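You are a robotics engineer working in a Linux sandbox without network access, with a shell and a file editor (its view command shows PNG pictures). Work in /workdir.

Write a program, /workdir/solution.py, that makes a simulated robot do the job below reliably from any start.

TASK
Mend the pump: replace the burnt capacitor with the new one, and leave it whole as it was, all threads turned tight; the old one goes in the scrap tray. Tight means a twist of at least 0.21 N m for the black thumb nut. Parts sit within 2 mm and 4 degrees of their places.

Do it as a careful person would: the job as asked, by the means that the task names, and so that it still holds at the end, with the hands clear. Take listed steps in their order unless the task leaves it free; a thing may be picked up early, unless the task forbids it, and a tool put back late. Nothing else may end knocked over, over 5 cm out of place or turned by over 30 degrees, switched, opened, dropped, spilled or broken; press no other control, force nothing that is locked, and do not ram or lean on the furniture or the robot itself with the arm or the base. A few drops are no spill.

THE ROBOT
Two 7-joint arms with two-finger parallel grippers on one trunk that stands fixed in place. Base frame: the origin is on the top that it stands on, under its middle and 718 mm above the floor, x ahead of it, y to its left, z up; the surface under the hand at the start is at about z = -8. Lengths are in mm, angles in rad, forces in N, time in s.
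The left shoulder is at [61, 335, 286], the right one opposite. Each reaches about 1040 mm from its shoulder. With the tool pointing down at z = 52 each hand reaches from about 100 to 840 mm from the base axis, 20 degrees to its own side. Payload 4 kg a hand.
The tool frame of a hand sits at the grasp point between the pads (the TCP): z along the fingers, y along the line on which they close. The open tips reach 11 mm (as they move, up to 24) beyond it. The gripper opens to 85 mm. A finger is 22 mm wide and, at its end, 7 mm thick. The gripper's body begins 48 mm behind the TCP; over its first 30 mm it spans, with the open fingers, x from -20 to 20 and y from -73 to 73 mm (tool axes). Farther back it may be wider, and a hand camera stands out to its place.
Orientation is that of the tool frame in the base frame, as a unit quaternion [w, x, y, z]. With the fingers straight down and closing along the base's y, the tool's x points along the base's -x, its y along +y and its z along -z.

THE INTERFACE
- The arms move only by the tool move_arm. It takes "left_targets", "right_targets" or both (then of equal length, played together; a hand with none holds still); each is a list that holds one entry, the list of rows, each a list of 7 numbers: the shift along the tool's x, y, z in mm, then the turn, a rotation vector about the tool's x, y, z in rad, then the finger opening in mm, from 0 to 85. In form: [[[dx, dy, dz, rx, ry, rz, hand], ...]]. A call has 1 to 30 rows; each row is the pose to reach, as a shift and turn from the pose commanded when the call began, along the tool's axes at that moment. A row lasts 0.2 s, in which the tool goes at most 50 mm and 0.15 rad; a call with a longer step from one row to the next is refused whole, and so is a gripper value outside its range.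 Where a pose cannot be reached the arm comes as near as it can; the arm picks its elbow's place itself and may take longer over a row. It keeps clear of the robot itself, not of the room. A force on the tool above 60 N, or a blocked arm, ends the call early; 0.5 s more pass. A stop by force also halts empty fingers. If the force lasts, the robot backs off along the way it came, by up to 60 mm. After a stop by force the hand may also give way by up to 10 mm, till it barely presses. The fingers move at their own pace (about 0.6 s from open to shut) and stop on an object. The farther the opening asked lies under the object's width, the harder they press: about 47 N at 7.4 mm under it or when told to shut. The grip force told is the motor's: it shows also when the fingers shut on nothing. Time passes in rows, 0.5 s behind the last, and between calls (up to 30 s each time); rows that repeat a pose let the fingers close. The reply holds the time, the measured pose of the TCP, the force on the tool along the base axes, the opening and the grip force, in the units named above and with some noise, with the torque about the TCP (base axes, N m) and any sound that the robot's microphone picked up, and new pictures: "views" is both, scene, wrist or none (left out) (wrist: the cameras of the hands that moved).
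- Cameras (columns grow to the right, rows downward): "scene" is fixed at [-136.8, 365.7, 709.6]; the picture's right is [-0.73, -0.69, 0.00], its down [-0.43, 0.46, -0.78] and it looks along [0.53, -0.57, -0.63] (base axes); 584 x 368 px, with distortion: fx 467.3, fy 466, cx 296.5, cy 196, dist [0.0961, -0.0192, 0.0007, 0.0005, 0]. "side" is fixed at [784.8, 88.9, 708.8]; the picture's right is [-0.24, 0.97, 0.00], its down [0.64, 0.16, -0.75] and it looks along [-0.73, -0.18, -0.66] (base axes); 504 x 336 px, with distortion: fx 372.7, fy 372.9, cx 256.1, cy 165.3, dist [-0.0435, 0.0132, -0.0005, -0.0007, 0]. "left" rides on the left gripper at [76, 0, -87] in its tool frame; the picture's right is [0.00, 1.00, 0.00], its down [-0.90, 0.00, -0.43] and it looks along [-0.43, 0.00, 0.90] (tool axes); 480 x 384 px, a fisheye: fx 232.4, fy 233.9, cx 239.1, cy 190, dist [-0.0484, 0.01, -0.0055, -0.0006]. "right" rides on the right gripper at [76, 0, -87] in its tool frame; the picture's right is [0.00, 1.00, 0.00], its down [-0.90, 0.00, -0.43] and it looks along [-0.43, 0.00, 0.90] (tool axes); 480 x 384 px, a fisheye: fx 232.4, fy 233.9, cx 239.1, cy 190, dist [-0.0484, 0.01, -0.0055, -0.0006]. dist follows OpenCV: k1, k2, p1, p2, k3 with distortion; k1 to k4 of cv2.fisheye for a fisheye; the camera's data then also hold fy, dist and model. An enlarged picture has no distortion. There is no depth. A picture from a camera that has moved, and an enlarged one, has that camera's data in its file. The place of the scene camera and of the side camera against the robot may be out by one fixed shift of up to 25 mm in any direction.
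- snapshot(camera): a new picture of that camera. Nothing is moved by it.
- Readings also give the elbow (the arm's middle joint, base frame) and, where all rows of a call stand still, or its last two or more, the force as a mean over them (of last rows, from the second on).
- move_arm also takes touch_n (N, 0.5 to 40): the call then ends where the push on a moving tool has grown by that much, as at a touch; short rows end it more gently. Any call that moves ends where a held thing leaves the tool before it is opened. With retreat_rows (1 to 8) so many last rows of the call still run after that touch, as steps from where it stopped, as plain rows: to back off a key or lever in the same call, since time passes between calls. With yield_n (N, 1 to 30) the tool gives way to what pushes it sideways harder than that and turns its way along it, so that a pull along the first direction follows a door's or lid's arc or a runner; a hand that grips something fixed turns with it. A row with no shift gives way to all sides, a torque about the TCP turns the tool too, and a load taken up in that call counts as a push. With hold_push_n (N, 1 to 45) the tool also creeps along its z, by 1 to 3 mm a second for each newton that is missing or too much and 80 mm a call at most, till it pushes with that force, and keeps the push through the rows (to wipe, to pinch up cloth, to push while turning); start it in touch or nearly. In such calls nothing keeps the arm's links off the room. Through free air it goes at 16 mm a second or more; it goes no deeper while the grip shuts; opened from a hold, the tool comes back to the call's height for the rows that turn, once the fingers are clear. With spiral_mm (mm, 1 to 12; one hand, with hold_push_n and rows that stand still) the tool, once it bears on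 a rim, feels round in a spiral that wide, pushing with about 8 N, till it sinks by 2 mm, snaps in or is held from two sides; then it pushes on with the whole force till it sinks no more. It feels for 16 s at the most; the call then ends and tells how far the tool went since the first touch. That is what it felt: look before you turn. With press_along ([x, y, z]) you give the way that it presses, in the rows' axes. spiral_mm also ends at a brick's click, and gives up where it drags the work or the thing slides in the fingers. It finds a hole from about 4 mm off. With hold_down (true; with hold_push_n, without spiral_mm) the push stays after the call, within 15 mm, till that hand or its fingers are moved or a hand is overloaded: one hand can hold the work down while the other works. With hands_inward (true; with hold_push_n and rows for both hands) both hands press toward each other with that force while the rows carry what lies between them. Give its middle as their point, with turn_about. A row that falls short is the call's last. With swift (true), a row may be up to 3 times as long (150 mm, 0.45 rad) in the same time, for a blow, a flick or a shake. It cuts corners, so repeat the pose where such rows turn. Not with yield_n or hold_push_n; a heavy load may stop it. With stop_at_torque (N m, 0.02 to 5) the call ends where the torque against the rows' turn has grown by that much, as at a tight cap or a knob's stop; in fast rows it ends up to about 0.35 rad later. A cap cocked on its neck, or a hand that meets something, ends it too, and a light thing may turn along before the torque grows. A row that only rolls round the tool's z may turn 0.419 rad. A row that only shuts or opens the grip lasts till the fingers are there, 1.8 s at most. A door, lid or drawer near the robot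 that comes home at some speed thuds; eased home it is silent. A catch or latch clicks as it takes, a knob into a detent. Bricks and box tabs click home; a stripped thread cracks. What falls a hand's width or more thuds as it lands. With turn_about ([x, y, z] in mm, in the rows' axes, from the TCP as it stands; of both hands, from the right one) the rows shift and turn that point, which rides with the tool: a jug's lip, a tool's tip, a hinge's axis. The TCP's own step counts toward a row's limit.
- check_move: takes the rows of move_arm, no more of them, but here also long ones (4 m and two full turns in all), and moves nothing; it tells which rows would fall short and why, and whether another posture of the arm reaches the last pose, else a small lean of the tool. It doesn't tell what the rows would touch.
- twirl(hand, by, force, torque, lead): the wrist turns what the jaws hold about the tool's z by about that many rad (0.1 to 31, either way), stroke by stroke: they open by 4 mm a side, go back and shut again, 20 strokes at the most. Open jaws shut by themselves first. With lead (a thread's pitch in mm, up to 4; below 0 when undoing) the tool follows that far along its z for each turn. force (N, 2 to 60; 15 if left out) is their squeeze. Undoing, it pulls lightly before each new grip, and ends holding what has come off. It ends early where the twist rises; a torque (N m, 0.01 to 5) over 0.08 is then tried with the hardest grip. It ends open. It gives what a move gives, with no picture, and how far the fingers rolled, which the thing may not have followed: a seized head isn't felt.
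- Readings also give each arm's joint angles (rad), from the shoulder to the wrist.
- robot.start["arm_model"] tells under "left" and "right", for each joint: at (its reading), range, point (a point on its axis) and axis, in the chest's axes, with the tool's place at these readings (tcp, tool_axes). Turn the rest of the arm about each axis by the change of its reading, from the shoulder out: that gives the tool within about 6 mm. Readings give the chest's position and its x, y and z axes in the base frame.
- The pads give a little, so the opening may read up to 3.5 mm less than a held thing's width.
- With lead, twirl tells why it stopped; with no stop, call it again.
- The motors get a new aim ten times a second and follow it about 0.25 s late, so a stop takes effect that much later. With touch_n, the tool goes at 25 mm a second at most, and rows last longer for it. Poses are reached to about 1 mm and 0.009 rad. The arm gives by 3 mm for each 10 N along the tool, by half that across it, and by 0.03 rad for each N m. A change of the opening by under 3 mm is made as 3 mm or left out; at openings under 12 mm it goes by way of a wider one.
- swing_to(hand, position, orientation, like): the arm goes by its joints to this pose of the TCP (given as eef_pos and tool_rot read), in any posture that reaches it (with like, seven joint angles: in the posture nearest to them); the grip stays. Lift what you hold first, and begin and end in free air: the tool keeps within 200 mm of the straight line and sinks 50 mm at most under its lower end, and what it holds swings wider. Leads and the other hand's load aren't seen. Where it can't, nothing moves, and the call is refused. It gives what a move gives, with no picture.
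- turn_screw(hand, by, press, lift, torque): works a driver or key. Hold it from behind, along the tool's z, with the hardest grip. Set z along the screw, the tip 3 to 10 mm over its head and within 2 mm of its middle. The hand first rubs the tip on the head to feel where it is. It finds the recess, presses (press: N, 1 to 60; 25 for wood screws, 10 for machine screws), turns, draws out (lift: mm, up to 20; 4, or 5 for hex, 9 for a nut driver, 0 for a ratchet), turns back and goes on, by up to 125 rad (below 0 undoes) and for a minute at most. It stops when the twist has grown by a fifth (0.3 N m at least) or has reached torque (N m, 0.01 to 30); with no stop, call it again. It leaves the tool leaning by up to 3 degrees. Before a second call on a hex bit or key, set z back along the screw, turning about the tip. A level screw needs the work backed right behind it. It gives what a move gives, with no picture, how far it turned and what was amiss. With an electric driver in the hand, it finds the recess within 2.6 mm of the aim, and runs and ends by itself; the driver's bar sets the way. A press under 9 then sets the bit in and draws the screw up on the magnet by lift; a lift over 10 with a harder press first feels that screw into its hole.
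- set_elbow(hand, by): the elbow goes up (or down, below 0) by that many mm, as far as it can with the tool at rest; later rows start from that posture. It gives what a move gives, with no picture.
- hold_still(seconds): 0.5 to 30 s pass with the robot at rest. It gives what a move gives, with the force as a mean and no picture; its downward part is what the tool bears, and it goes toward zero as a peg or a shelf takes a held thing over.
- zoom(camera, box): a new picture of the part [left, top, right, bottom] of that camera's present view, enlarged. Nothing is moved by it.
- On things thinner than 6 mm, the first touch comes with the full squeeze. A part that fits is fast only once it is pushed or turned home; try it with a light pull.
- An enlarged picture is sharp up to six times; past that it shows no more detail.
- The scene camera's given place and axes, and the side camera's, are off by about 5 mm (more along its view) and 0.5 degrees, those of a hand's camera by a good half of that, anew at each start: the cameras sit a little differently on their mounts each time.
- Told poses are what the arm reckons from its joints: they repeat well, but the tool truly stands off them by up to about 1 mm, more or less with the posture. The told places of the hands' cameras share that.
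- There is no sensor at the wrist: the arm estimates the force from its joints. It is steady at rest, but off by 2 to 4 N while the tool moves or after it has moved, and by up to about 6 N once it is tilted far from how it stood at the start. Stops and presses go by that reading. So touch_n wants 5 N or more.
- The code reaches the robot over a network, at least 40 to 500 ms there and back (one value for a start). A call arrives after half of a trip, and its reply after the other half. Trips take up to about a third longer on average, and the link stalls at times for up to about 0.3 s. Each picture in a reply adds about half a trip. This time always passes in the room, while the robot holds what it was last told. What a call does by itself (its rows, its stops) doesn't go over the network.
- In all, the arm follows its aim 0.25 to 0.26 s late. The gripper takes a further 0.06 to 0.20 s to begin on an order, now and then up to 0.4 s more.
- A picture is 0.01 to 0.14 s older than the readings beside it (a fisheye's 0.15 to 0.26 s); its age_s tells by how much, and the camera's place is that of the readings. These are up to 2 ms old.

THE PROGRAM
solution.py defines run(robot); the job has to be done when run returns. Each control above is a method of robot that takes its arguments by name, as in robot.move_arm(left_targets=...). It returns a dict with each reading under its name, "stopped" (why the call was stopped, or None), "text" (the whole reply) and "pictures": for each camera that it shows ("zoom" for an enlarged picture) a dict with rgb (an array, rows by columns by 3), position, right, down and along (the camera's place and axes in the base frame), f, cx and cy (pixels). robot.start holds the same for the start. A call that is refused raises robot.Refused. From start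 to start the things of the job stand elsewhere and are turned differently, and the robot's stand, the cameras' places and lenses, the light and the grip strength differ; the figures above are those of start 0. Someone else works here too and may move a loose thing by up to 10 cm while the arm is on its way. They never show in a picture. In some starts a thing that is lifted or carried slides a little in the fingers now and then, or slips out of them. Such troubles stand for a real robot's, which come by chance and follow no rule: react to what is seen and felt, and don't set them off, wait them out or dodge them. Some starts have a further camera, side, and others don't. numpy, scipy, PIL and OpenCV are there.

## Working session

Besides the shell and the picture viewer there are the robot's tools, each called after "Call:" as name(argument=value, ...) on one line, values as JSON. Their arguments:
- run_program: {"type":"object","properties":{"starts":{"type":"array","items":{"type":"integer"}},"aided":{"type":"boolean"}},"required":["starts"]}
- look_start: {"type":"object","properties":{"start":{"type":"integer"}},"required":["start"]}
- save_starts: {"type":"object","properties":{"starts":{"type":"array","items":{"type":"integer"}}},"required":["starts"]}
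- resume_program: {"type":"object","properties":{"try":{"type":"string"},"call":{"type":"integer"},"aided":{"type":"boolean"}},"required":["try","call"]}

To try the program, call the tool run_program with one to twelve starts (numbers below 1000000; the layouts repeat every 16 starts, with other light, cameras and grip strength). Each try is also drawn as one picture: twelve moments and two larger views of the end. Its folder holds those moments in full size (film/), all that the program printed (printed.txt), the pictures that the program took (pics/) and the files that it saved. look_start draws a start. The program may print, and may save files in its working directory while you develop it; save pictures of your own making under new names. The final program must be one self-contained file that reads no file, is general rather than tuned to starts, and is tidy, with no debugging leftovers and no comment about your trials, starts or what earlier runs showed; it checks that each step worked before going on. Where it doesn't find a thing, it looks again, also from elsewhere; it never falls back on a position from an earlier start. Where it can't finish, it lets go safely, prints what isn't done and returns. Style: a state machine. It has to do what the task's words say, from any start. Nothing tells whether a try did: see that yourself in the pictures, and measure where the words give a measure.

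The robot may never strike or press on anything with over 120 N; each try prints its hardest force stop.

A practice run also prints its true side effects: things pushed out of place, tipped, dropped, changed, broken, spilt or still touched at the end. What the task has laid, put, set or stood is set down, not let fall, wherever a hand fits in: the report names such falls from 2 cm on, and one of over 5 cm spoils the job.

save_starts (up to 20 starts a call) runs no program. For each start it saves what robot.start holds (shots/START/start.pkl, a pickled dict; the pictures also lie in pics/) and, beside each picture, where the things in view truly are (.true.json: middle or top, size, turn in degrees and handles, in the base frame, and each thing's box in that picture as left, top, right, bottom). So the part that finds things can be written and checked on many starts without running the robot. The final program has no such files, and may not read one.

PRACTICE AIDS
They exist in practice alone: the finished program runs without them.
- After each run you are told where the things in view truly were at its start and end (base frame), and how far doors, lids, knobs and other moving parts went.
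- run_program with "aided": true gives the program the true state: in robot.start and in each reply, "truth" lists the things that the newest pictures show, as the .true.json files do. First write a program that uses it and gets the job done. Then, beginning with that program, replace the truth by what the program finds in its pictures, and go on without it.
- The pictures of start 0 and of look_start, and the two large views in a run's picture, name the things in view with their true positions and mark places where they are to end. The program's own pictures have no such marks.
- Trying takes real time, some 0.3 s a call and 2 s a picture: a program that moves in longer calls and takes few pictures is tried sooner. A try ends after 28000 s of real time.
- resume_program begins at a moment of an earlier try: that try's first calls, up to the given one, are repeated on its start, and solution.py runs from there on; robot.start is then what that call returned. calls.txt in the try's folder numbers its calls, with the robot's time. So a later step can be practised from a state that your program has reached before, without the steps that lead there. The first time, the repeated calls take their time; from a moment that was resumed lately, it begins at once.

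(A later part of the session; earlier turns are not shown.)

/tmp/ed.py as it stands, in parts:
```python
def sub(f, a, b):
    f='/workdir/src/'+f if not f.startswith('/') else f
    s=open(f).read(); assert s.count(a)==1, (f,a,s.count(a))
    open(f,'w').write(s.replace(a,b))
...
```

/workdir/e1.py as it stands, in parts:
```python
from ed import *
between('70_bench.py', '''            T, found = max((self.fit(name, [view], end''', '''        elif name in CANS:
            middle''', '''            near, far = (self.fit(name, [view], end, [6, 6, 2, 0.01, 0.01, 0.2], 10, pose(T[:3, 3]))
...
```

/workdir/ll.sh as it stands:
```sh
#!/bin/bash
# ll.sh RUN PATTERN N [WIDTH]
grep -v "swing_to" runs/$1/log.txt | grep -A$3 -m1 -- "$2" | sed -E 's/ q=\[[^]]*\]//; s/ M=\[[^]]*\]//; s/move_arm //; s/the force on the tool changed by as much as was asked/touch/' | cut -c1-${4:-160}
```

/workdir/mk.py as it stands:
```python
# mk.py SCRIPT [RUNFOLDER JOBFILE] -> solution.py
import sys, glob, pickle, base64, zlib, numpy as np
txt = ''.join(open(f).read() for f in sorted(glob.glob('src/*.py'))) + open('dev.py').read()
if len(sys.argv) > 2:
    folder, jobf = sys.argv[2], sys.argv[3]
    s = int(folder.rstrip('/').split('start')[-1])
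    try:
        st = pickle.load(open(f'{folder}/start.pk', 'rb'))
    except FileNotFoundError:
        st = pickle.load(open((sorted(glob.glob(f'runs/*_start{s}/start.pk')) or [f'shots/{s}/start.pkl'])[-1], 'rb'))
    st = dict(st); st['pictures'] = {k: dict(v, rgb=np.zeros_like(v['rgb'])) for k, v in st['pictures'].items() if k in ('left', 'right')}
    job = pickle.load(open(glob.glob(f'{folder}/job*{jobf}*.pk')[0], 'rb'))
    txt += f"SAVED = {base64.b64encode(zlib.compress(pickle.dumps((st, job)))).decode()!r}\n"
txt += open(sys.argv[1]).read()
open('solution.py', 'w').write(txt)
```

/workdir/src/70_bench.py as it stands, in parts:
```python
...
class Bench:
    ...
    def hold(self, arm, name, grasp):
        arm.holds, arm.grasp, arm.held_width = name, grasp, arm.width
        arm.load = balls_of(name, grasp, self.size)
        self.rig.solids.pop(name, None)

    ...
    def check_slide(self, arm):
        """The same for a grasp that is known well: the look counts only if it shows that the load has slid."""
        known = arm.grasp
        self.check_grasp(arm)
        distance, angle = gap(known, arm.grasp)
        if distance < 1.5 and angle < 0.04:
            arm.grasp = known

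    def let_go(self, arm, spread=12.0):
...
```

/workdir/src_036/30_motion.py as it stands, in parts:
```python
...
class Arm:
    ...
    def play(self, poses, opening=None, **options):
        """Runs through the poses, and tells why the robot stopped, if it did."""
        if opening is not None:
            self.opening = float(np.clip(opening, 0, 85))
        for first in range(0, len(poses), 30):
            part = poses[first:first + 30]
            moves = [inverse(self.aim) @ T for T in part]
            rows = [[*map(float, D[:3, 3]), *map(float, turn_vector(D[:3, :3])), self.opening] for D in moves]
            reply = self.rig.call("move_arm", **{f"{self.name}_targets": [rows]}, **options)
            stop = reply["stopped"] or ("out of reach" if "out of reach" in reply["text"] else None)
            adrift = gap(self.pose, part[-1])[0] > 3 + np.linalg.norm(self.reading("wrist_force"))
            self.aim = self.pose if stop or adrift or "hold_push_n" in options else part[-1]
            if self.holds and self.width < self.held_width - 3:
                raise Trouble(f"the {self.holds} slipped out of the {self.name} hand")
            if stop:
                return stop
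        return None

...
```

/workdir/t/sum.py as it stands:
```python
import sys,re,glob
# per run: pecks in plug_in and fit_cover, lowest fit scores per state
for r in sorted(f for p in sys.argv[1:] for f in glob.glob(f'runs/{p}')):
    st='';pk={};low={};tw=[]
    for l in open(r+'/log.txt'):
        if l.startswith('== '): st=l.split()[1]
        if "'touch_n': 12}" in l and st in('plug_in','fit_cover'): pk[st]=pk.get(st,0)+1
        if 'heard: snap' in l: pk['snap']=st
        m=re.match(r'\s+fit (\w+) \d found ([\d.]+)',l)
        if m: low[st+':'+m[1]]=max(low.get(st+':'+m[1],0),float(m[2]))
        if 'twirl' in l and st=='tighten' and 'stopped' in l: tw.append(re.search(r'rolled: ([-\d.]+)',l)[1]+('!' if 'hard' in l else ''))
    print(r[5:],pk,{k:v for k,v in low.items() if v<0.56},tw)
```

Call:
run_program(starts=[95,105,106,107,108,109,110,111,112,113,114,115], aided=true)

```text
start 95: the program ran to its end; ended at 1147 s after 355 calls; force stops 0; side effects: none; picture: runs/038_start95/film.png
truly, at the start (base frame, mm): blue water pump middle [264.0, -66.0, 90.0], turned -79.0 degrees; grey terminal cover middle [261.0, -54.0, 143.0], turned -79.0 degrees; new capacitor middle [244.0, 141.0, 13.0], turned -99.0 degrees; black thumb nut middle [266.0, -76.0, 182.0], turned 168.0 degrees; scrap tray top [282.0, -257.0, 3.0], turned -73.0 degrees; water pump leaflet middle [462.0, -7.0, 123.0], turned -78.0 degrees; scrap tray middle [282.0, -257.0, 12.0], turned -73.0 degrees
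truly, at the end (base frame, mm): blue water pump middle [265.0, -66.0, 90.0], turned -79.0 degrees; grey terminal cover middle [263.0, -54.0, 143.0], turned -79.0 degrees; new capacitor middle [259.0, -37.0, 137.0], turned -79.0 degrees; black thumb nut middle [267.0, -76.0, 181.0], turned 7.0 degrees; burnt capacitor middle [278.0, -254.0, 17.0], turned -163.0 degrees; scrap tray top [282.0, -257.0, 3.0], turned -73.0 degrees
truly, parts that move: red side cutters handle turns from 0 (shut) to 38 (open) degrees: -0 at the start, -0 to -0 on the way, -0 at the end; orange side cutters handle turns from 0 (shut) to 38 (open) degrees: -0 at the start, -0 to -0 on the way, -0 at the end
take_cover#245: the right hand met something on its way in
take_cover#248: the cover is not where it was
take_cover#268: the cover slipped out of the right hand
END finish 1146.5 right

start 105: the program ran to its end; ended at 996 s after 337 calls; force stops 0; side effects: none; picture: runs/038_start105/film.png
truly, at the start (base frame, mm): blue water pump middle [192.0, -43.0, 88.0], turned -98.0 degrees; grey terminal cover middle [194.0, -31.0, 142.0], turned -98.0 degrees; new capacitor middle [289.0, 163.0, 12.0], turned 76.0 degrees; black thumb nut middle [191.0, -54.0, 180.0], turned -98.0 degrees; scrap tray top [254.0, -263.0, -1.0], turned -104.0 degrees; water pump leaflet middle [461.0, 10.0, 120.0], turned -77.0 degrees; scrap tray middle [254.0, -263.0, 9.0], turned -104.0 degrees
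truly, at the end (base frame, mm): blue water pump middle [191.0, -43.0, 88.0], turned -99.0 degrees; grey terminal cover middle [193.0, -31.0, 142.0], turned -99.0 degrees; new capacitor middle [196.0, -14.0, 135.0], turned 82.0 degrees; black thumb nut middle [190.0, -54.0, 180.0], turned 44.0 degrees; burnt capacitor middle [255.0, -267.0, 14.0], turned 167.0 degrees; scrap tray top [254.0, -263.0, -1.0], turned -104.0 degrees
truly, parts that move: red side cutters handle turns from 0 (shut) to 38 (open) degrees: 0 at the start, 0 to 0 on the way, 0 at the end; orange side cutters handle turns from 0 (shut) to 38 (open) degrees: -0 at the start, -0 to -0 on the way, -0 at the end
park_cover#130: the left hand finds no room there
END finish 996.0 left

start 106: the program ran to its end; ended at 1027 s after 331 calls; force stops 0; side effects: none; picture: runs/038_start106/film.png
truly, at the start (base frame, mm): blue water pump middle [259.0, 15.0, 91.0], turned -108.0 degrees; grey terminal cover middle [263.0, 26.0, 145.0], turned -108.0 degrees; new capacitor middle [290.0, 211.0, 13.0], turned -10.0 degrees; black thumb nut middle [256.0, 5.0, 184.0], turned -108.0 degrees; scrap tray top [260.0, -241.0, 3.0], turned -85.0 degrees; water pump leaflet middle [471.0, -9.0, 126.0], turned -91.0 degrees; scrap tray middle [260.0, -241.0, 12.0], turned -85.0 degrees; spares block middle [239.0, 209.0, 9.0], turned -98.0 degrees
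truly, at the end (base frame, mm): blue water pump middle [258.0, 14.0, 91.0], turned -108.0 degrees; grey terminal cover middle [262.0, 26.0, 145.0], turned -108.0 degrees; new capacitor middle [267.0, 42.0, 139.0], turned -109.0 degrees; black thumb nut middle [255.0, 4.0, 184.0], turned 9.0 degrees; burnt capacitor middle [260.0, -244.0, 17.0], turned 154.0 degrees; scrap tray top [260.0, -241.0, 3.0], turned -85.0 degrees
truly, parts that move: red side cutters handle turns from 0 (shut) to 38 (open) degrees: -0 at the start, -0 to -0 on the way, -0 at the end; orange side cutters handle turns from 0 (shut) to 38 (open) degrees: 0 at the start, 0 to 0 on the way, 0 at the end
END finish 1027.3 left

start 107: the program ran to its end; ended at 1086 s after 363 calls; force stops 0; side effects: none; picture: runs/038_start107/film.png
truly, at the start (base frame, mm): blue water pump middle [194.0, -153.0, 94.0], turned -13.0 degrees; grey terminal cover middle [181.0, -150.0, 149.0], turned -13.0 degrees; new capacitor middle [303.0, 78.0, 13.0], turned -19.0 degrees; black thumb nut middle [204.0, -156.0, 188.0], turned -13.0 degrees; scrap tray top [314.0, -347.0, 2.0], turned -62.0 degrees; water pump leaflet middle [483.0, -113.0, 126.0], turned -77.0 degrees; scrap tray middle [314.0, -347.0, 10.0], turned -62.0 degrees
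truly, at the end (base frame, mm): blue water pump middle [194.0, -153.0, 94.0], turned -13.0 degrees; grey terminal cover middle [182.0, -150.0, 149.0], turned -13.0 degrees; new capacitor middle [165.0, -146.0, 142.0], turned 166.0 degrees; black thumb nut middle [205.0, -155.0, 188.0], turned 171.0 degrees; burnt capacitor middle [297.0, -344.0, 17.0], turned -124.0 degrees; scrap tray top [314.0, -347.0, 2.0], turned -62.0 degrees
truly, parts that move: red side cutters handle turns from 0 (shut) to 38 (open) degrees: -0 at the start, -0 to -0 on the way, -0 at the end; orange side cutters handle turns from 0 (shut) to 38 (open) degrees: 0 at the start, 0 to 0 on the way, 0 at the end
END finish 1085.8 left

start 108: the program ran to its end; ended at 940 s after 325 calls; force stops 0; side effects: none; picture: runs/038_start108/film.png
truly, at the start (base frame, mm): blue water pump middle [205.0, -75.0, 94.0], turned -90.0 degrees; grey terminal cover middle [205.0, -63.0, 149.0], turned -90.0 degrees; new capacitor middle [155.0, 151.0, 17.0], turned 155.0 degrees; black thumb nut middle [205.0, -86.0, 190.0], turned 106.0 degrees; scrap tray top [298.0, -288.0, 3.0], turned -52.0 degrees; water pump leaflet middle [469.0, -48.0, 131.0], turned -77.0 degrees; scrap tray middle [298.0, -288.0, 12.0], turned -52.0 degrees
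truly, at the end (base frame, mm): blue water pump middle [205.0, -76.0, 94.0], turned -90.0 degrees; grey terminal cover middle [205.0, -63.0, 149.0], turned -90.0 degrees; new capacitor middle [205.0, -46.0, 142.0], turned -89.0 degrees; black thumb nut middle [205.0, -86.0, 188.0], turned 100.0 degrees; burnt capacitor middle [303.0, -290.0, 18.0], turned 67.0 degrees; scrap tray top [298.0, -288.0, 3.0], turned -52.0 degrees
truly, parts that move: red side cutters handle turns from 0 (shut) to 38 (open) degrees: -0 at the start, -0 to -0 on the way, -0 at the end; orange side cutters handle turns from 0 (shut) to 38 (open) degrees: 0 at the start, 0 to 0 on the way, 0 at the end
END finish 939.6 left

start 109: the program ran to its end; ended at 1225 s after 356 calls; force stops 0; side effects: none; picture: runs/038_start109/film.png
truly, at the start (base frame, mm): blue water pump middle [234.0, 30.0, 95.0], turned -110.0 degrees; grey terminal cover middle [239.0, 42.0, 150.0], turned -110.0 degrees; new capacitor middle [207.0, 297.0, 13.0], turned 86.0 degrees; black thumb nut middle [231.0, 20.0, 190.0], turned -110.0 degrees; scrap tray top [288.0, -216.0, 3.0], turned -97.0 degrees; water pump leaflet middle [476.0, 34.0, 125.0], turned -84.0 degrees; scrap tray middle [288.0, -216.0, 12.0], turned -97.0 degrees; spares block middle [202.0, 224.0, 9.0], turned -97.0 degrees; red side cutters middle [679.0, 88.0, 8.0], turned 51.0 degrees; red side cutters handle middle [689.0, 63.0, 8.0], turned to -0.0 degrees (shut 0.0, open 38.0); emery paper middle [723.0, 24.0, 0.0], its own corners [[746.0, 74.0, 0.0], [676.0, -5.0, 2.0], [699.0, -25.0, 3.0], [770.0, 52.0, 0.0]], 100% lying open
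truly, at the end (base frame, mm): blue water pump middle [234.0, 30.0, 95.0], turned -110.0 degrees; grey terminal cover middle [238.0, 42.0, 150.0], turned -110.0 degrees; new capacitor middle [244.0, 58.0, 144.0], turned 71.0 degrees; black thumb nut middle [230.0, 19.0, 190.0], turned -113.0 degrees; burnt capacitor middle [307.0, -219.0, 18.0], turned 158.0 degrees; scrap tray top [289.0, -215.0, 3.0], turned -97.0 degrees
truly, parts that move: red side cutters handle turns from 0 (shut) to 38 (open) degrees: -0 at the start, -0 to -0 on the way, -0 at the end
plug_in#219: the new capacitor has rolled in the fingers
END finish 1224.5 left

start 110: the program ran to its end; ended at 1139 s after 390 calls; force stops 0; side effects: none; picture: runs/038_start110/film.png
truly, at the start (base frame, mm): blue water pump middle [225.0, -174.0, 94.0], turned -74.0 degrees; grey terminal cover middle [221.0, -161.0, 150.0], turned -74.0 degrees; new capacitor middle [340.0, 173.0, 12.0], turned 49.0 degrees; black thumb nut middle [228.0, -184.0, 190.0], turned -74.0 degrees; scrap tray top [226.0, -419.0, 1.0], turned -73.0 degrees; water pump leaflet middle [456.0, -208.0, 130.0], turned -95.0 degrees; spares block middle [235.0, 27.0, 7.0], turned -92.0 degrees
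truly, at the end (base frame, mm): blue water pump middle [225.0, -174.0, 94.0], turned -74.0 degrees; grey terminal cover middle [221.0, -161.0, 150.0], turned -74.0 degrees; new capacitor middle [216.0, -144.0, 143.0], turned -73.0 degrees; black thumb nut middle [228.0, -184.0, 190.0], turned 41.0 degrees; burnt capacitor middle [217.0, -421.0, 16.0], turned -43.0 degrees; scrap tray top [226.0, -419.0, 1.0], turned -73.0 degrees
truly, parts that move: red side cutters handle turns from 0 (shut) to 38 (open) degrees: -0 at the start, -0 to -0 on the way, -0 at the end; orange side cutters handle turns from 0 (shut) to 38 (open) degrees: 0 at the start, 0 to 0 on the way, 0 at the end
take_cover#149: the cover slipped out of the left hand
start_nut#313: the nut slipped out of the left hand
END finish 1139.2 left

start 111: the program ran to its end; ended at 936 s after 317 calls; force stops 0; side effects: none; picture: runs/038_start111/film.png
truly, at the start (base frame, mm): blue water pump middle [264.0, -66.0, 90.0], turned -79.0 degrees; grey terminal cover middle [261.0, -54.0, 143.0], turned -79.0 degrees; new capacitor middle [244.0, 141.0, 13.0], turned -99.0 degrees; black thumb nut middle [266.0, -76.0, 182.0], turned 168.0 degrees; scrap tray top [283.0, -257.0, 3.0], turned -73.0 degrees; water pump leaflet middle [462.0, -7.0, 123.0], turned -78.0 degrees; scrap tray middle [283.0, -257.0, 12.0], turned -73.0 degrees
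truly, at the end (base frame, mm): blue water pump middle [264.0, -66.0, 90.0], turned -79.0 degrees; grey terminal cover middle [261.0, -54.0, 143.0], turned -80.0 degrees; new capacitor middle [259.0, -38.0, 137.0], turned -80.0 degrees; black thumb nut middle [266.0, -77.0, 181.0], turned 72.0 degrees; burnt capacitor middle [284.0, -250.0, 17.0], turned 16.0 degrees; scrap tray top [283.0, -257.0, 3.0], turned -73.0 degrees
truly, parts that move: red side cutters handle turns from 0 (shut) to 38 (open) degrees: -0 at the start, -0 to -0 on the way, -0 at the end; orange side cutters handle turns from 0 (shut) to 38 (open) degrees: -0 at the start, -0 to -0 on the way, -0 at the end
END finish 935.8 right

start 112: the program ran to its end; ended at 1180 s after 386 calls; force stops 0; side effects: none; picture: runs/038_start112/film.png
truly, at the start (base frame, mm): blue water pump middle [286.0, -41.0, 83.0], turned -76.0 degrees; grey terminal cover middle [283.0, -29.0, 136.0], turned -76.0 degrees; new capacitor middle [275.0, 95.0, 6.0], turned -91.0 degrees; black thumb nut middle [288.0, -51.0, 176.0], turned -62.0 degrees; scrap tray top [355.0, -207.0, -4.0], turned -81.0 degrees; water pump leaflet middle [505.0, -13.0, 118.0], turned -79.0 degrees; scrap tray middle [355.0, -207.0, 5.0], turned -81.0 degrees; spares block middle [243.0, 149.0, 2.0], turned -90.0 degrees; work cloth middle [615.0, 231.0, -7.0], its own corners [[263.0, 567.0, -6.0], [468.0, -223.0, -7.0], [925.0, -70.0, -7.0], [774.0, 651.0, -6.0]], 100% lying open
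truly, at the end (base frame, mm): blue water pump middle [286.0, -42.0, 83.0], turned -76.0 degrees; grey terminal cover middle [283.0, -31.0, 136.0], turned -76.0 degrees; new capacitor middle [279.0, -14.0, 130.0], turned -75.0 degrees; black thumb nut middle [288.0, -52.0, 174.0], turned 22.0 degrees; burnt capacitor middle [354.0, -203.0, 10.0], turned 10.0 degrees; scrap tray top [355.0, -207.0, -4.0], turned -81.0 degrees
truly, parts that move: red side cutters handle turns from 0 (shut) to 38 (open) degrees: -0 at the start, -0 to -0 on the way, -0 at the end; orange side cutters handle turns from 0 (shut) to 38 (open) degrees: 0 at the start, 0 to 0 on the way, 0 at the end
END finish 1179.6 right

start 113: the program ran to its end; ended at 1157 s after 370 calls; force stops 0; side effects: none; picture: runs/038_start113/film.png
truly, at the start (base frame, mm): blue water pump middle [223.0, 41.0, 86.0], turned -84.0 degrees; grey terminal cover middle [222.0, 53.0, 138.0], turned -84.0 degrees; new capacitor middle [220.0, 168.0, 9.0], turned -69.0 degrees; black thumb nut middle [224.0, 31.0, 177.0], turned -61.0 degrees; scrap tray top [247.0, -156.0, -1.0], turned -52.0 degrees; water pump leaflet middle [461.0, 74.0, 121.0], turned -81.0 degrees; scrap tray middle [247.0, -156.0, 7.0], turned -52.0 degrees; spares block middle [206.0, 248.0, 5.0], turned -54.0 degrees
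truly, at the end (base frame, mm): blue water pump middle [224.0, 40.0, 86.0], turned -84.0 degrees; grey terminal cover middle [223.0, 52.0, 138.0], turned -84.0 degrees; new capacitor middle [221.0, 69.0, 132.0], turned 96.0 degrees; black thumb nut middle [225.0, 30.0, 176.0], turned 36.0 degrees; burnt capacitor middle [248.0, -153.0, 13.0], turned 37.0 degrees; scrap tray top [247.0, -156.0, -1.0], turned -52.0 degrees
truly, parts that move: red side cutters handle turns from 0 (shut) to 38 (open) degrees: -0 at the start, -0 to -0 on the way, -0 at the end; orange side cutters handle turns from 0 (shut) to 38 (open) degrees: 0 at the start, 0 to 0 on the way, 0 at the end
take_cover#113: the cover slipped out of the right hand
END finish 1156.5 right

start 114: the program ran to its end; ended at 980 s after 348 calls; force stops 0; side effects: none; picture: runs/038_start114/film.png
truly, at the start (base frame, mm): blue water pump middle [292.0, -14.0, 90.0], turned -86.0 degrees; grey terminal cover middle [291.0, -2.0, 144.0], turned -86.0 degrees; new capacitor middle [265.0, 233.0, 11.0], turned 117.0 degrees; black thumb nut middle [292.0, -24.0, 183.0], turned 109.0 degrees; scrap tray top [191.0, -277.0, 1.0], turned -100.0 degrees; water pump leaflet middle [467.0, -90.0, 125.0], turned -103.0 degrees; scrap tray middle [191.0, -277.0, 11.0], turned -100.0 degrees; spares block middle [317.0, 175.0, 7.0], turned -77.0 degrees; red side cutters middle [676.0, -104.0, 6.0], turned 33.0 degrees; red side cutters handle middle [678.0, -130.0, 6.0], turned to -0.0 degrees (shut 0.0, open 38.0)
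truly, at the end (base frame, mm): blue water pump middle [292.0, -14.0, 90.0], turned -86.0 degrees; grey terminal cover middle [292.0, -2.0, 144.0], turned -86.0 degrees; new capacitor middle [291.0, 15.0, 138.0], turned 94.0 degrees; black thumb nut middle [293.0, -25.0, 183.0], turned -98.0 degrees; burnt capacitor middle [190.0, -278.0, 16.0], turned -40.0 degrees; scrap tray top [191.0, -277.0, 1.0], turned -100.0 degrees
truly, parts that move: red side cutters handle turns from 0 (shut) to 38 (open) degrees: -0 at the start, -0 to -0 on the way, -0 at the end; orange side cutters handle turns from 0 (shut) to 38 (open) degrees: 0 at the start, 0 to 0 on the way, 0 at the end
END finish 980.2 left

start 115: the program ran to its end; ended at 1035 s after 331 calls; force stops 0; side effects: none; picture: runs/038_start115/film.png
truly, at the start (base frame, mm): blue water pump middle [125.0, -3.0, 89.0], turned -104.0 degrees; grey terminal cover middle [128.0, 10.0, 145.0], turned -104.0 degrees; new capacitor middle [282.0, 221.0, 11.0], turned 134.0 degrees; black thumb nut middle [123.0, -13.0, 185.0], turned 63.0 degrees; scrap tray top [183.0, -240.0, -2.0], turned -73.0 degrees; water pump leaflet middle [468.0, -89.0, 117.0], turned -102.0 degrees; spares block middle [263.0, 165.0, 4.0], turned -92.0 degrees; scrap tray middle [183.0, -240.0, 7.0], turned -73.0 degrees; red side cutters middle [678.0, -102.0, 3.0], turned 33.0 degrees; red side cutters handle middle [680.0, -128.0, 3.0], turned to -0.0 degrees (shut 0.0, open 38.0)
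truly, at the end (base frame, mm): blue water pump middle [125.0, -3.0, 89.0], turned -104.0 degrees; grey terminal cover middle [128.0, 9.0, 145.0], turned -104.0 degrees; new capacitor middle [133.0, 27.0, 138.0], turned -103.0 degrees; black thumb nut middle [123.0, -13.0, 185.0], turned 55.0 degrees; burnt capacitor middle [182.0, -246.0, 12.0], turned -13.0 degrees; scrap tray top [183.0, -240.0, -2.0], turned -73.0 degrees
truly, parts that move: red side cutters handle turns from 0 (shut) to 38 (open) degrees: -0 at the start, -0 to -0 on the way, -0 at the end; orange side cutters handle turns from 0 (shut) to 38 (open) degrees: 0 at the start, 0 to 0 on the way, 0 at the end
park_cover#128: the left hand finds no room there
END finish 1034.6 left
```

```bash
cd /workdir; ./ll.sh 038_start105 "== take_cover" 48 150; echo; ./ll.sh 038_start115 "== take_cover" 30 150
```

```text
== take_cover #119 t=397.2 main=left size=0.954 table=-2.0 cpu=18
  #120 left n=10  t=400.2 p=[256.4, -63.9, 209.7] F=[-0.7, -1.6, -0.9] w=39.7/0.2 
  #121 left n=10  t=402.9 p=[196.1, 7.5, 248.7] F=[-0.1, -0.7, 0.0] w=39.7/0.0 
  picture v122_take_cover_zl
  #123 left n=2  t=404.5 p=[194.5, -29.3, 216.0] F=[-0.3, 0.3, 1.0] w=66.7/0.0 
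  #124 left n=1  t=405.6 p=[194.6, -29.3, 216.0] F=[-0.3, 0.4, 1.0] w=66.7/0.2 
  #125 left n=2  t=406.7 p=[194.3, -30.2, 216.1] F=[-2.3, 0.3, 1.2] w=66.7/0.0 
  #126 left n=11 {'touch_n': 10.0} t=409.6 p=[193.7, -31.3, 165.6] F=[0.8, 0.4, 1.3] w=66.7/0.0 
  #127 left n=1  t=411.1 p=[194.3, -30.1, 165.4] F=[1.3, -0.2, 2.1] w=54.2/36.7 
  #128 left n=4  t=412.7 p=[194.3, -31.0, 177.5] F=[-1.3, -0.2, -1.2] w=54.2/36.3 
  #129 left n=7  t=414.8 p=[194.4, -30.3, 250.5] F=[-0.4, -1.5, -1.6] w=54.2/36.4 
  picture v130_take_cover_zl
    fit cover 1 found 0.61 moved [ 0.16 -0.18  1.16] turned [-0.1   0.05  0.09]
    fit cover 1 found 0.49 moved [ -3.54  -0.42 -11.03] turned [ -0.23 -27.48   0.06]
    fit cover 1 found 0.61 moved [-2.12 -0.18 -2.9 ] turned [-0.1  -9.66  0.05]
    fit cover 1 found 0.61 moved [ 3.08 -0.18  4.78] turned [-0.11  9.76  0.15]
    fit cover 1 found 0.40 moved [ 5.56 -1.54  6.22] turned [-0.69 22.78  1.41]
    fit cover 1 found 0.61 moved [  0.08  -0.22 -10.76] turned [-0.09  0.07  0.1 ]
    fit cover 1 found 0.61 moved [ 0.01 -0.01 -0.07] turned [-0.03 -0.01 -0.  ]
   place pump [191.41 -52.72 172.78] x [-0.12 -0.99  0.  ] z [ 0. -0.  1.]
   place stud [191.41 -52.72 172.78] x [-0.12 -0.99  0.  ] z [ 0. -0.  1.]
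   place cover [191.41 -52.72 172.78] x [-0.12 -0.99  0.  ] z [ 0. -0.  1.]
   place old [196.3  -12.88 117.67] x [-0.12 -0.99  0.  ] z [ 0. -0.  1.]
== park_cover #130 t=414.8 main=left size=0.954 table=-2.0 cpu=23
!! TROUBLE park_cover the left hand finds no room there ['park_cover', 'park', 'ranked']
park_cover: the left hand finds no room there
== recover #130 t=414.8 main=left size=0.954 table=-2.0 cpu=24
  picture v131_recover_zl
    fit cover 1 found 0.60 moved [ 0.16 -0.09  1.39] turned [-0.14  0.06  0.08]
    fit cover 1 found 0.50 moved [ -3.7   -0.32 -10.84] turned [ -0.33 -27.62   0.04]
    fit cover 1 found 0.60 moved [-2.07 -0.09 -2.71] turned [-0.12 -9.65  0.04]
    fit cover 1 found 0.61 moved [ 3.03 -0.09  4.94] turned [-0.09  9.74  0.15]
    fit cover 1 found 0.32 moved [-13.88  -1.86  -1.23] turned [-0.02 -9.38  0.58]
    fit cover 1 found 0.59 moved [  0.07  -0.13 -10.54] turned [-0.13  0.08  0.09]
    fit cover 1 found 0.60 moved [ 0.07 -0.    0.09] turned [-0.04  0.06 -0.01]
== park_cover #131 t=414.8 main=left size=0.954 table=-2.0 cpu=29
  #132 left n=10  t=429.7 p=[99.9, -113.1, 239.8] F=[1.2, 0.0, -1.4] w=54.2/37.0 
  #133 left n=10  t=432.4 p=[42.2, -141.6, 97.5] F=[-0.7, -1.5, 0.8] w=54.2/36.2 
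  #134 left n=8 {'touch_n': 10.0} t=434.7 p=[41.5, -142.4, 60.2] F=[-1.3, 0.3, 0.1] w=54.2/36.5 
  #135 left n=16 {'touch_n': 7.0} t=438.3 p=[41.2, -143.7, 48.9] F=[-0.7, -0.3, 1.5] w=54.2/36.6 stopped in row 14 (left hand): touch; the commanded p
  #136 left n=1  t=439.4 p=[41.8, -142.9, 49.3] F=[-0.2, -2.3, 1.6] w=66.3/0.0 
  #137 left n=2  t=440.6 p=[42.1, -143.6, 99.2] F=[-0.5, -0.6, 1.4] w=66.3/0.0 
   place cover [  18.25 -143.63   54.95] x [-1.  0.  0.] z [0. 0. 1.]
== pull_old #137 t=440.6 main=left size=0.954 table=-2.0 cpu=30
  #138 left n=13  t=444.3 p=[196.1, -12.9, 225.0] F=[-2.0, -2.5, 0.4] w=85.2/0.1 
  picture v139_pull_old_zl
    fit board 1 found 0.76 moved [-0.29 -1.08  0.07] turned [0.   0.   0.01]
  #140 left n=1  t=446.6 p=[196.5, -14.3, 220.7] F=[-2.1, -1.5, 0.5] w=44.3/0.0 
  #141 left n=1  t=447.5 p=[196.5, -14.3, 220.8] F=[-2.1, -1.5, 0.5] w=44.3/0.1 

== take_cover #116 t=392.1 main=left size=0.986 table=-3.3 cpu=15
  #117 left n=8  t=394.8 p=[200.3, -39.5, 211.1] F=[0.5, 0.7, 0.0] w=40.0/0.1 
  #118 left n=7  t=397.2 p=[133.4, 46.6, 251.2] F=[0.5, 0.7, 0.4] w=40.0/0.1 
  picture v119_take_cover_zl
  #120 left n=2  t=399.5 p=[127.8, 9.4, 218.2] F=[-1.4, 1.7, 1.2] w=68.0/0.1 
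  #121 left n=1  t=400.7 p=[127.9, 9.3, 218.1] F=[-1.2, 1.8, 1.2] w=68.0/0.0 
  #122 left n=2  t=402.1 p=[129.0, 9.6, 219.1] F=[-1.3, 2.0, 0.2] w=68.0/0.1 
  #123 left n=2  t=403.4 p=[127.7, 10.3, 219.1] F=[-0.7, 1.2, 0.5] w=68.0/0.0 
  #124 left n=11 {'touch_n': 10.0} t=406.6 p=[128.6, 10.2, 169.2] F=[1.0, 2.4, 0.8] w=68.0/0.1 
  #125 left n=1  t=408.1 p=[128.6, 10.1, 169.3] F=[0.6, 2.9, 2.9] w=56.1/26.8 
  #126 left n=4  t=409.9 p=[128.8, 10.1, 181.4] F=[0.6, 0.9, -0.6] w=56.1/26.7 
  #127 left n=7  t=412.3 p=[128.8, 10.4, 256.4] F=[0.7, 2.7, -0.1] w=56.1/26.1 
  picture v128_take_cover_zl
    fit cover 1 found 0.63 moved [ 0.79 -0.2   0.99] turned [0.01 0.38 0.02]
    fit cover 1 found 0.29 moved [11.5  -0.97 -2.77] turned [  0.18 -12.    -0.36]
    fit cover 1 found 0.58 moved [-1.72 -0.17 -3.03] turned [ 0.01 -9.59  0.15]
    fit cover 1 found 0.59 moved [ 3.65 -0.17  4.97] turned [-0.01  9.88  0.21]
    fit cover 1 found 0.58 moved [11.13 -0.17 10.55] turned [-0.04 28.75  0.27]
    fit cover 1 found 0.58 moved [  0.62  -0.19 -10.76] turned [-0.01  0.16  0.17]
    fit cover 1 found 0.59 moved [0.28 0.1  0.26] turned [-0.01  0.31 -0.11]
   place pump [122.79 -12.81 177.25] x [-0.23 -0.97 -0.  ] z [ 0. -0.  1.]
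   place stud [122.79 -12.81 177.25] x [-0.23 -0.97 -0.  ] z [ 0. -0.  1.]
   place old [132.44  27.56 120.26] x [-0.23 -0.97 -0.  ] z [ 0. -0.  1.]
   place cover [122.79 -12.81 177.25] x [-0.23 -0.97 -0.  ] z [ 0. -0.  1.]
== park_cover #128 t=412.3 main=left size=0.986 table=-3.3 cpu=20
!! TROUBLE park_cover the left hand finds no room there ['park_cover', 'park', 'ranked']
park_cover: the left hand finds no room there
== recover #128 t=412.3 main=left size=0.986 table=-3.3 cpu=21
  picture v129_recover_zl
    fit cover 1 found 0.62 moved [ 0.75 -0.24  1.3 ] turned [-0.05  0.22  0.24]
    fit cover 1 found 0.29 moved [11.54 -0.94 -2.71] turned [  0.13 -11.94  -0.36]
```

```bash
cd /workdir && for s in 95 110 113; do echo "-- $s"; grep -v swing_to runs/038_start$s/log.txt | grep -B5 -A22 -m1 "TROUBLE take_cover the cover slipped" | sed -E 's/ q=\[[^]]*\]//; s/ M=\[[^]]*\]//; s/move_arm //' | grep -v "picture\|place pump\|place stud\|place old" | cut -c1-170 | head -20; done
```

```text
-- 95
  #264 right n=1  t=749.8 p=[157.6, -131.0, 98.4] F=[-1.6, -1.4, 0.8] w=66.7/0.0 
  #265 right n=10 {'touch_n': 10.0} t=752.6 p=[139.8, -131.0, 51.7] F=[-0.1, -1.4, 0.4] w=66.7/0.0 
  #266 right n=1  t=754.1 p=[139.8, -131.2, 51.8] F=[-0.1, -1.5, 1.3] w=53.4/25.7 
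  #267 right n=4  t=755.8 p=[139.6, -131.4, 64.1] F=[-0.4, -1.8, -0.3] w=53.4/25.4 
  #268 right n=7  t=757.2 p=[139.1, -131.8, 98.4] F=[0.1, -0.1, 0.8] w=48.4/0.1 stopped in row 4 (right hand): the held thing left the tool; the commanded pose is now the
!! TROUBLE take_cover the cover slipped out of the right hand ['take_cover', 'rise', 'go', 'play']
   place cover [ 155.7  -131.14   59.04] x [ 1.  0. -0.] z [ 0. -0.  1.]
take_cover: the cover slipped out of the right hand
== recover #268 t=757.2 main=right size=0.951 table=-0.8 cpu=69
  #269 right n=9  t=761.1 p=[387.2, -252.0, 265.7] F=[-1.6, -1.5, 0.2] w=48.4/0.0 
  #270 right n=9  t=764.5 p=[382.1, -558.8, 419.0] F=[-0.3, -1.8, 0.2] w=48.4/0.1 
  #271 left n=12  t=768.0 p=[461.8, 133.9, 312.0] F=[0.3, 0.0, -0.2] w=85.0/0.1 
  #272 left n=12  t=771.2 p=[154.3, -136.4, 216.5] F=[1.1, -0.2, 1.1] w=85.0/0.1 
  #275 left n=3  t=776.7 p=[129.1, -130.2, 128.5] F=[1.6, 0.1, -0.3] w=85.0/0.1 
   place cover [ 156.37 -128.41   59.43] x [ 1.    0.01 -0.  ] z [ 0. -0.  1.]
== take_cover #276 t=776.7 main=right size=0.951 table=-0.8 cpu=70
  #277 left n=13  t=781.7 p=[464.8, 149.9, 321.4] F=[-0.5, -1.5, 0.6] w=85.0/0.1 
  #278 left n=13  t=785.3 p=[379.3, 558.7, 419.0] F=[-1.3, -0.7, 2.9] w=85.0/0.0 
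  #280 right n=9  t=793.0 p=[400.6, -268.3, 281.9] F=[-0.4, -0.8, 0.8] w=48.4/0.0 
  #281 right n=9  t=796.4 p=[148.1, -131.1, 129.0] F=[-0.3, -0.7, 0.3] w=48.4/0.0 
-- 110
  #145 left n=2  t=480.6 p=[221.8, -160.5, 223.3] F=[2.2, -0.6, 0.0] w=69.2/0.0 
  #146 left n=10 {'touch_n': 10.0} t=483.2 p=[220.2, -160.1, 173.2] F=[-0.1, 1.7, 0.4] w=69.2/0.1 
  #147 left n=1  t=484.4 p=[220.3, -160.3, 174.2] F=[-0.4, 1.1, 0.2] w=56.7/25.7 
  #148 left n=4  t=485.9 p=[220.0, -159.9, 185.7] F=[-0.6, 1.5, -0.5] w=56.7/25.4 
  #149 left n=7  t=487.5 p=[220.6, -160.3, 245.5] F=[1.5, -0.1, -0.9] w=52.0/0.1 stopped in row 6 (left hand): the held thing left the tool; the commanded pose is now the
!! TROUBLE take_cover the cover slipped out of the left hand ['take_cover', 'rise', 'go', 'play']
   place cover [ 227.84 -182.88  182.33] x [ 0.28 -0.96 -0.  ] z [ 0. -0.  1.]
take_cover: the cover slipped out of the left hand
== recover #149 t=487.5 main=left size=0.999 table=-0.7 cpu=17
  #150 left n=3  t=489.2 p=[212.4, -102.4, 302.2] F=[0.0, -1.2, -0.9] w=85.3/0.0 
  #152 left n=11  t=493.2 p=[467.9, 187.2, 359.3] F=[2.3, -1.4, -0.4] w=85.3/0.0 
  #153 left n=10  t=496.6 p=[381.1, 559.9, 418.7] F=[-2.0, 1.1, -1.1] w=85.3/0.1 
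  #155 right n=8  t=502.7 p=[385.6, -266.2, 336.9] F=[0.6, -2.3, 1.8] w=85.3/0.0 
  #156 right n=7  t=504.7 p=[212.0, -127.8, 258.4] F=[-1.4, -3.2, 0.8] w=85.3/0.1 
   place cover [ 227.8  -185.36  184.88] x [ 0.28 -0.96  0.  ] z [-0.  0.  1.]
== take_cover #158 t=507.2 main=left size=0.999 table=-0.7 cpu=18
  #159 right n=7  t=509.6 p=[402.1, -306.7, 348.0] F=[-1.0, -2.4, 1.1] w=85.3/0.1 
  #160 right n=7  t=512.4 p=[380.2, -559.7, 419.9] F=[-0.6, -1.8, 0.6] w=85.3/0.0 
  #162 left n=11  t=518.6 p=[475.3, 161.1, 336.2] F=[2.0, -0.6, -0.3] w=85.3/0.0 
  #163 left n=11  t=521.5 p=[206.6, -126.6, 259.3] F=[2.6, -0.4, -1.6] w=85.3/0.1 
-- 113
  #109 right n=2  t=363.8 p=[222.3, 51.9, 211.8] F=[-0.9, -0.8, 2.0] w=66.5/0.0 
  #110 right n=11 {'touch_n': 10.0} t=366.8 p=[222.1, 52.4, 161.5] F=[-1.6, 0.8, 1.7] w=66.5/0.0 
  #111 right n=1  t=368.2 p=[222.1, 52.1, 161.4] F=[-1.0, 0.4, 1.3] w=53.2/20.4 
  #112 right n=4  t=369.7 p=[222.1, 52.2, 173.3] F=[1.0, 0.1, -2.1] w=53.2/19.9 
  #113 right n=6  t=371.8 p=[222.0, 52.9, 246.3] F=[-0.1, -0.2, -1.4] w=48.0/0.0 stopped in row 6 (right hand): the held thing left the tool; the commanded pose is now th
!! TROUBLE take_cover the cover slipped out of the right hand ['take_cover', 'rise', 'go', 'play']
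   place cover [224.4   30.09 168.33] x [ 0.09 -1.   -0.  ] z [-0. -0.  1.]
take_cover: the cover slipped out of the right hand
== recover #113 t=371.8 main=right size=0.944 table=-4.8 cpu=16
  #114 right n=2  t=373.3 p=[217.2, 30.6, 295.2] F=[-0.3, -0.8, -1.6] w=85.2/0.1 
  #116 right n=2  t=375.4 p=[222.2, 55.6, 242.8] F=[-1.4, -0.2, 1.0] w=85.2/0.1 
   place cover [226.11  30.76 174.18] x [ 0.05 -1.   -0.  ] z [ 0. -0.  1.]
== take_cover #117 t=375.4 main=right size=0.944 table=-4.8 cpu=16
  #118 right n=1  t=376.9 p=[221.4, 52.8, 248.9] F=[-0.2, 0.4, 0.2] w=85.2/0.1 
  #120 right n=1  t=378.9 p=[225.1, 52.2, 217.4] F=[-2.0, -1.5, 0.1] w=66.0/0.0 
  #121 right n=1  t=379.9 p=[225.2, 52.3, 217.5] F=[-2.0, -1.6, 0.0] w=66.0/0.0 
  #122 right n=11 {'touch_n': 10.0} t=382.8 p=[224.6, 52.5, 167.1] F=[0.2, -2.4, 2.9] w=66.0/0.1 
  #123 right n=1  t=384.2 p=[224.5, 52.5, 167.2] F=[-0.3, -2.6, 2.5] w=52.8/21.2 
  #124 right n=4  t=385.8 p=[225.1, 52.5, 178.8] F=[-0.3, -1.0, -2.1] w=52.8/21.6 
  #125 right n=6  t=387.8 p=[225.0, 52.2, 251.2] F=[-1.1, -0.1, -2.1] w=52.8/21.3 
```

```bash
cd /workdir && cat > /tmp/e.py <<'EOF'
from ed import *
sub('70_bench.py','''            arm.grasp = known
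''','''            self.hold(arm, arm.holds, known)
''')
EOF
PYTHONPATH=. python3 /tmp/e.py && python3 mk.py go.py && python3 t/sum.py '038_*' | cut -c1-200
```

```text
038_start105 {'plug_in': 2, 'snap': 'press_home', 'fit_cover': 2} {'check_blades:new': 0.53} ['1.606', '1.134']
038_start106 {'plug_in': 2, 'snap': 'plug_in', 'fit_cover': 1} {} ['2.007', '0.367']
038_start107 {'plug_in': 2, 'snap': 'press_home', 'fit_cover': 1} {} ['1.798', '0.017']
038_start108 {'plug_in': 2, 'snap': 'press_home', 'fit_cover': 1} {'hand_over:new': 0.55} ['0.017', '0.0']
038_start109 {'plug_in': 2, 'snap': 'press_home', 'fit_cover': 1} {'pull_old:board': 0.51, 'plug_in:socket': 0.5} ['2.129', '0.524']
038_start110 {'plug_in': 2, 'snap': 'press_home', 'fit_cover': 1} {} ['1.99', '0.384']
038_start111 {'plug_in': 2, 'snap': 'press_home', 'fit_cover': 1} {} ['0.593', '0.017']
038_start112 {'plug_in': 2, 'snap': 'plug_in', 'fit_cover': 1} {} ['0.506', '0.017']
038_start113 {'plug_in': 2, 'snap': 'press_home', 'fit_cover': 6} {} ['1.065', '0.017']
038_start114 {'plug_in': 2, 'snap': 'plug_in', 'fit_cover': 7} {'check_blades:new': 0.54} ['1.99', '0.017']
038_start115 {'plug_in': 2, 'snap': 'press_home', 'fit_cover': 1} {'hand_over:new': 0.54, 'check_blades:new': 0.54} ['0.716', '0.175']
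038_start95 {'plug_in': 2, 'snap': 'press_home', 'fit_cover': 1} {} ['0.855', '0.017']
```

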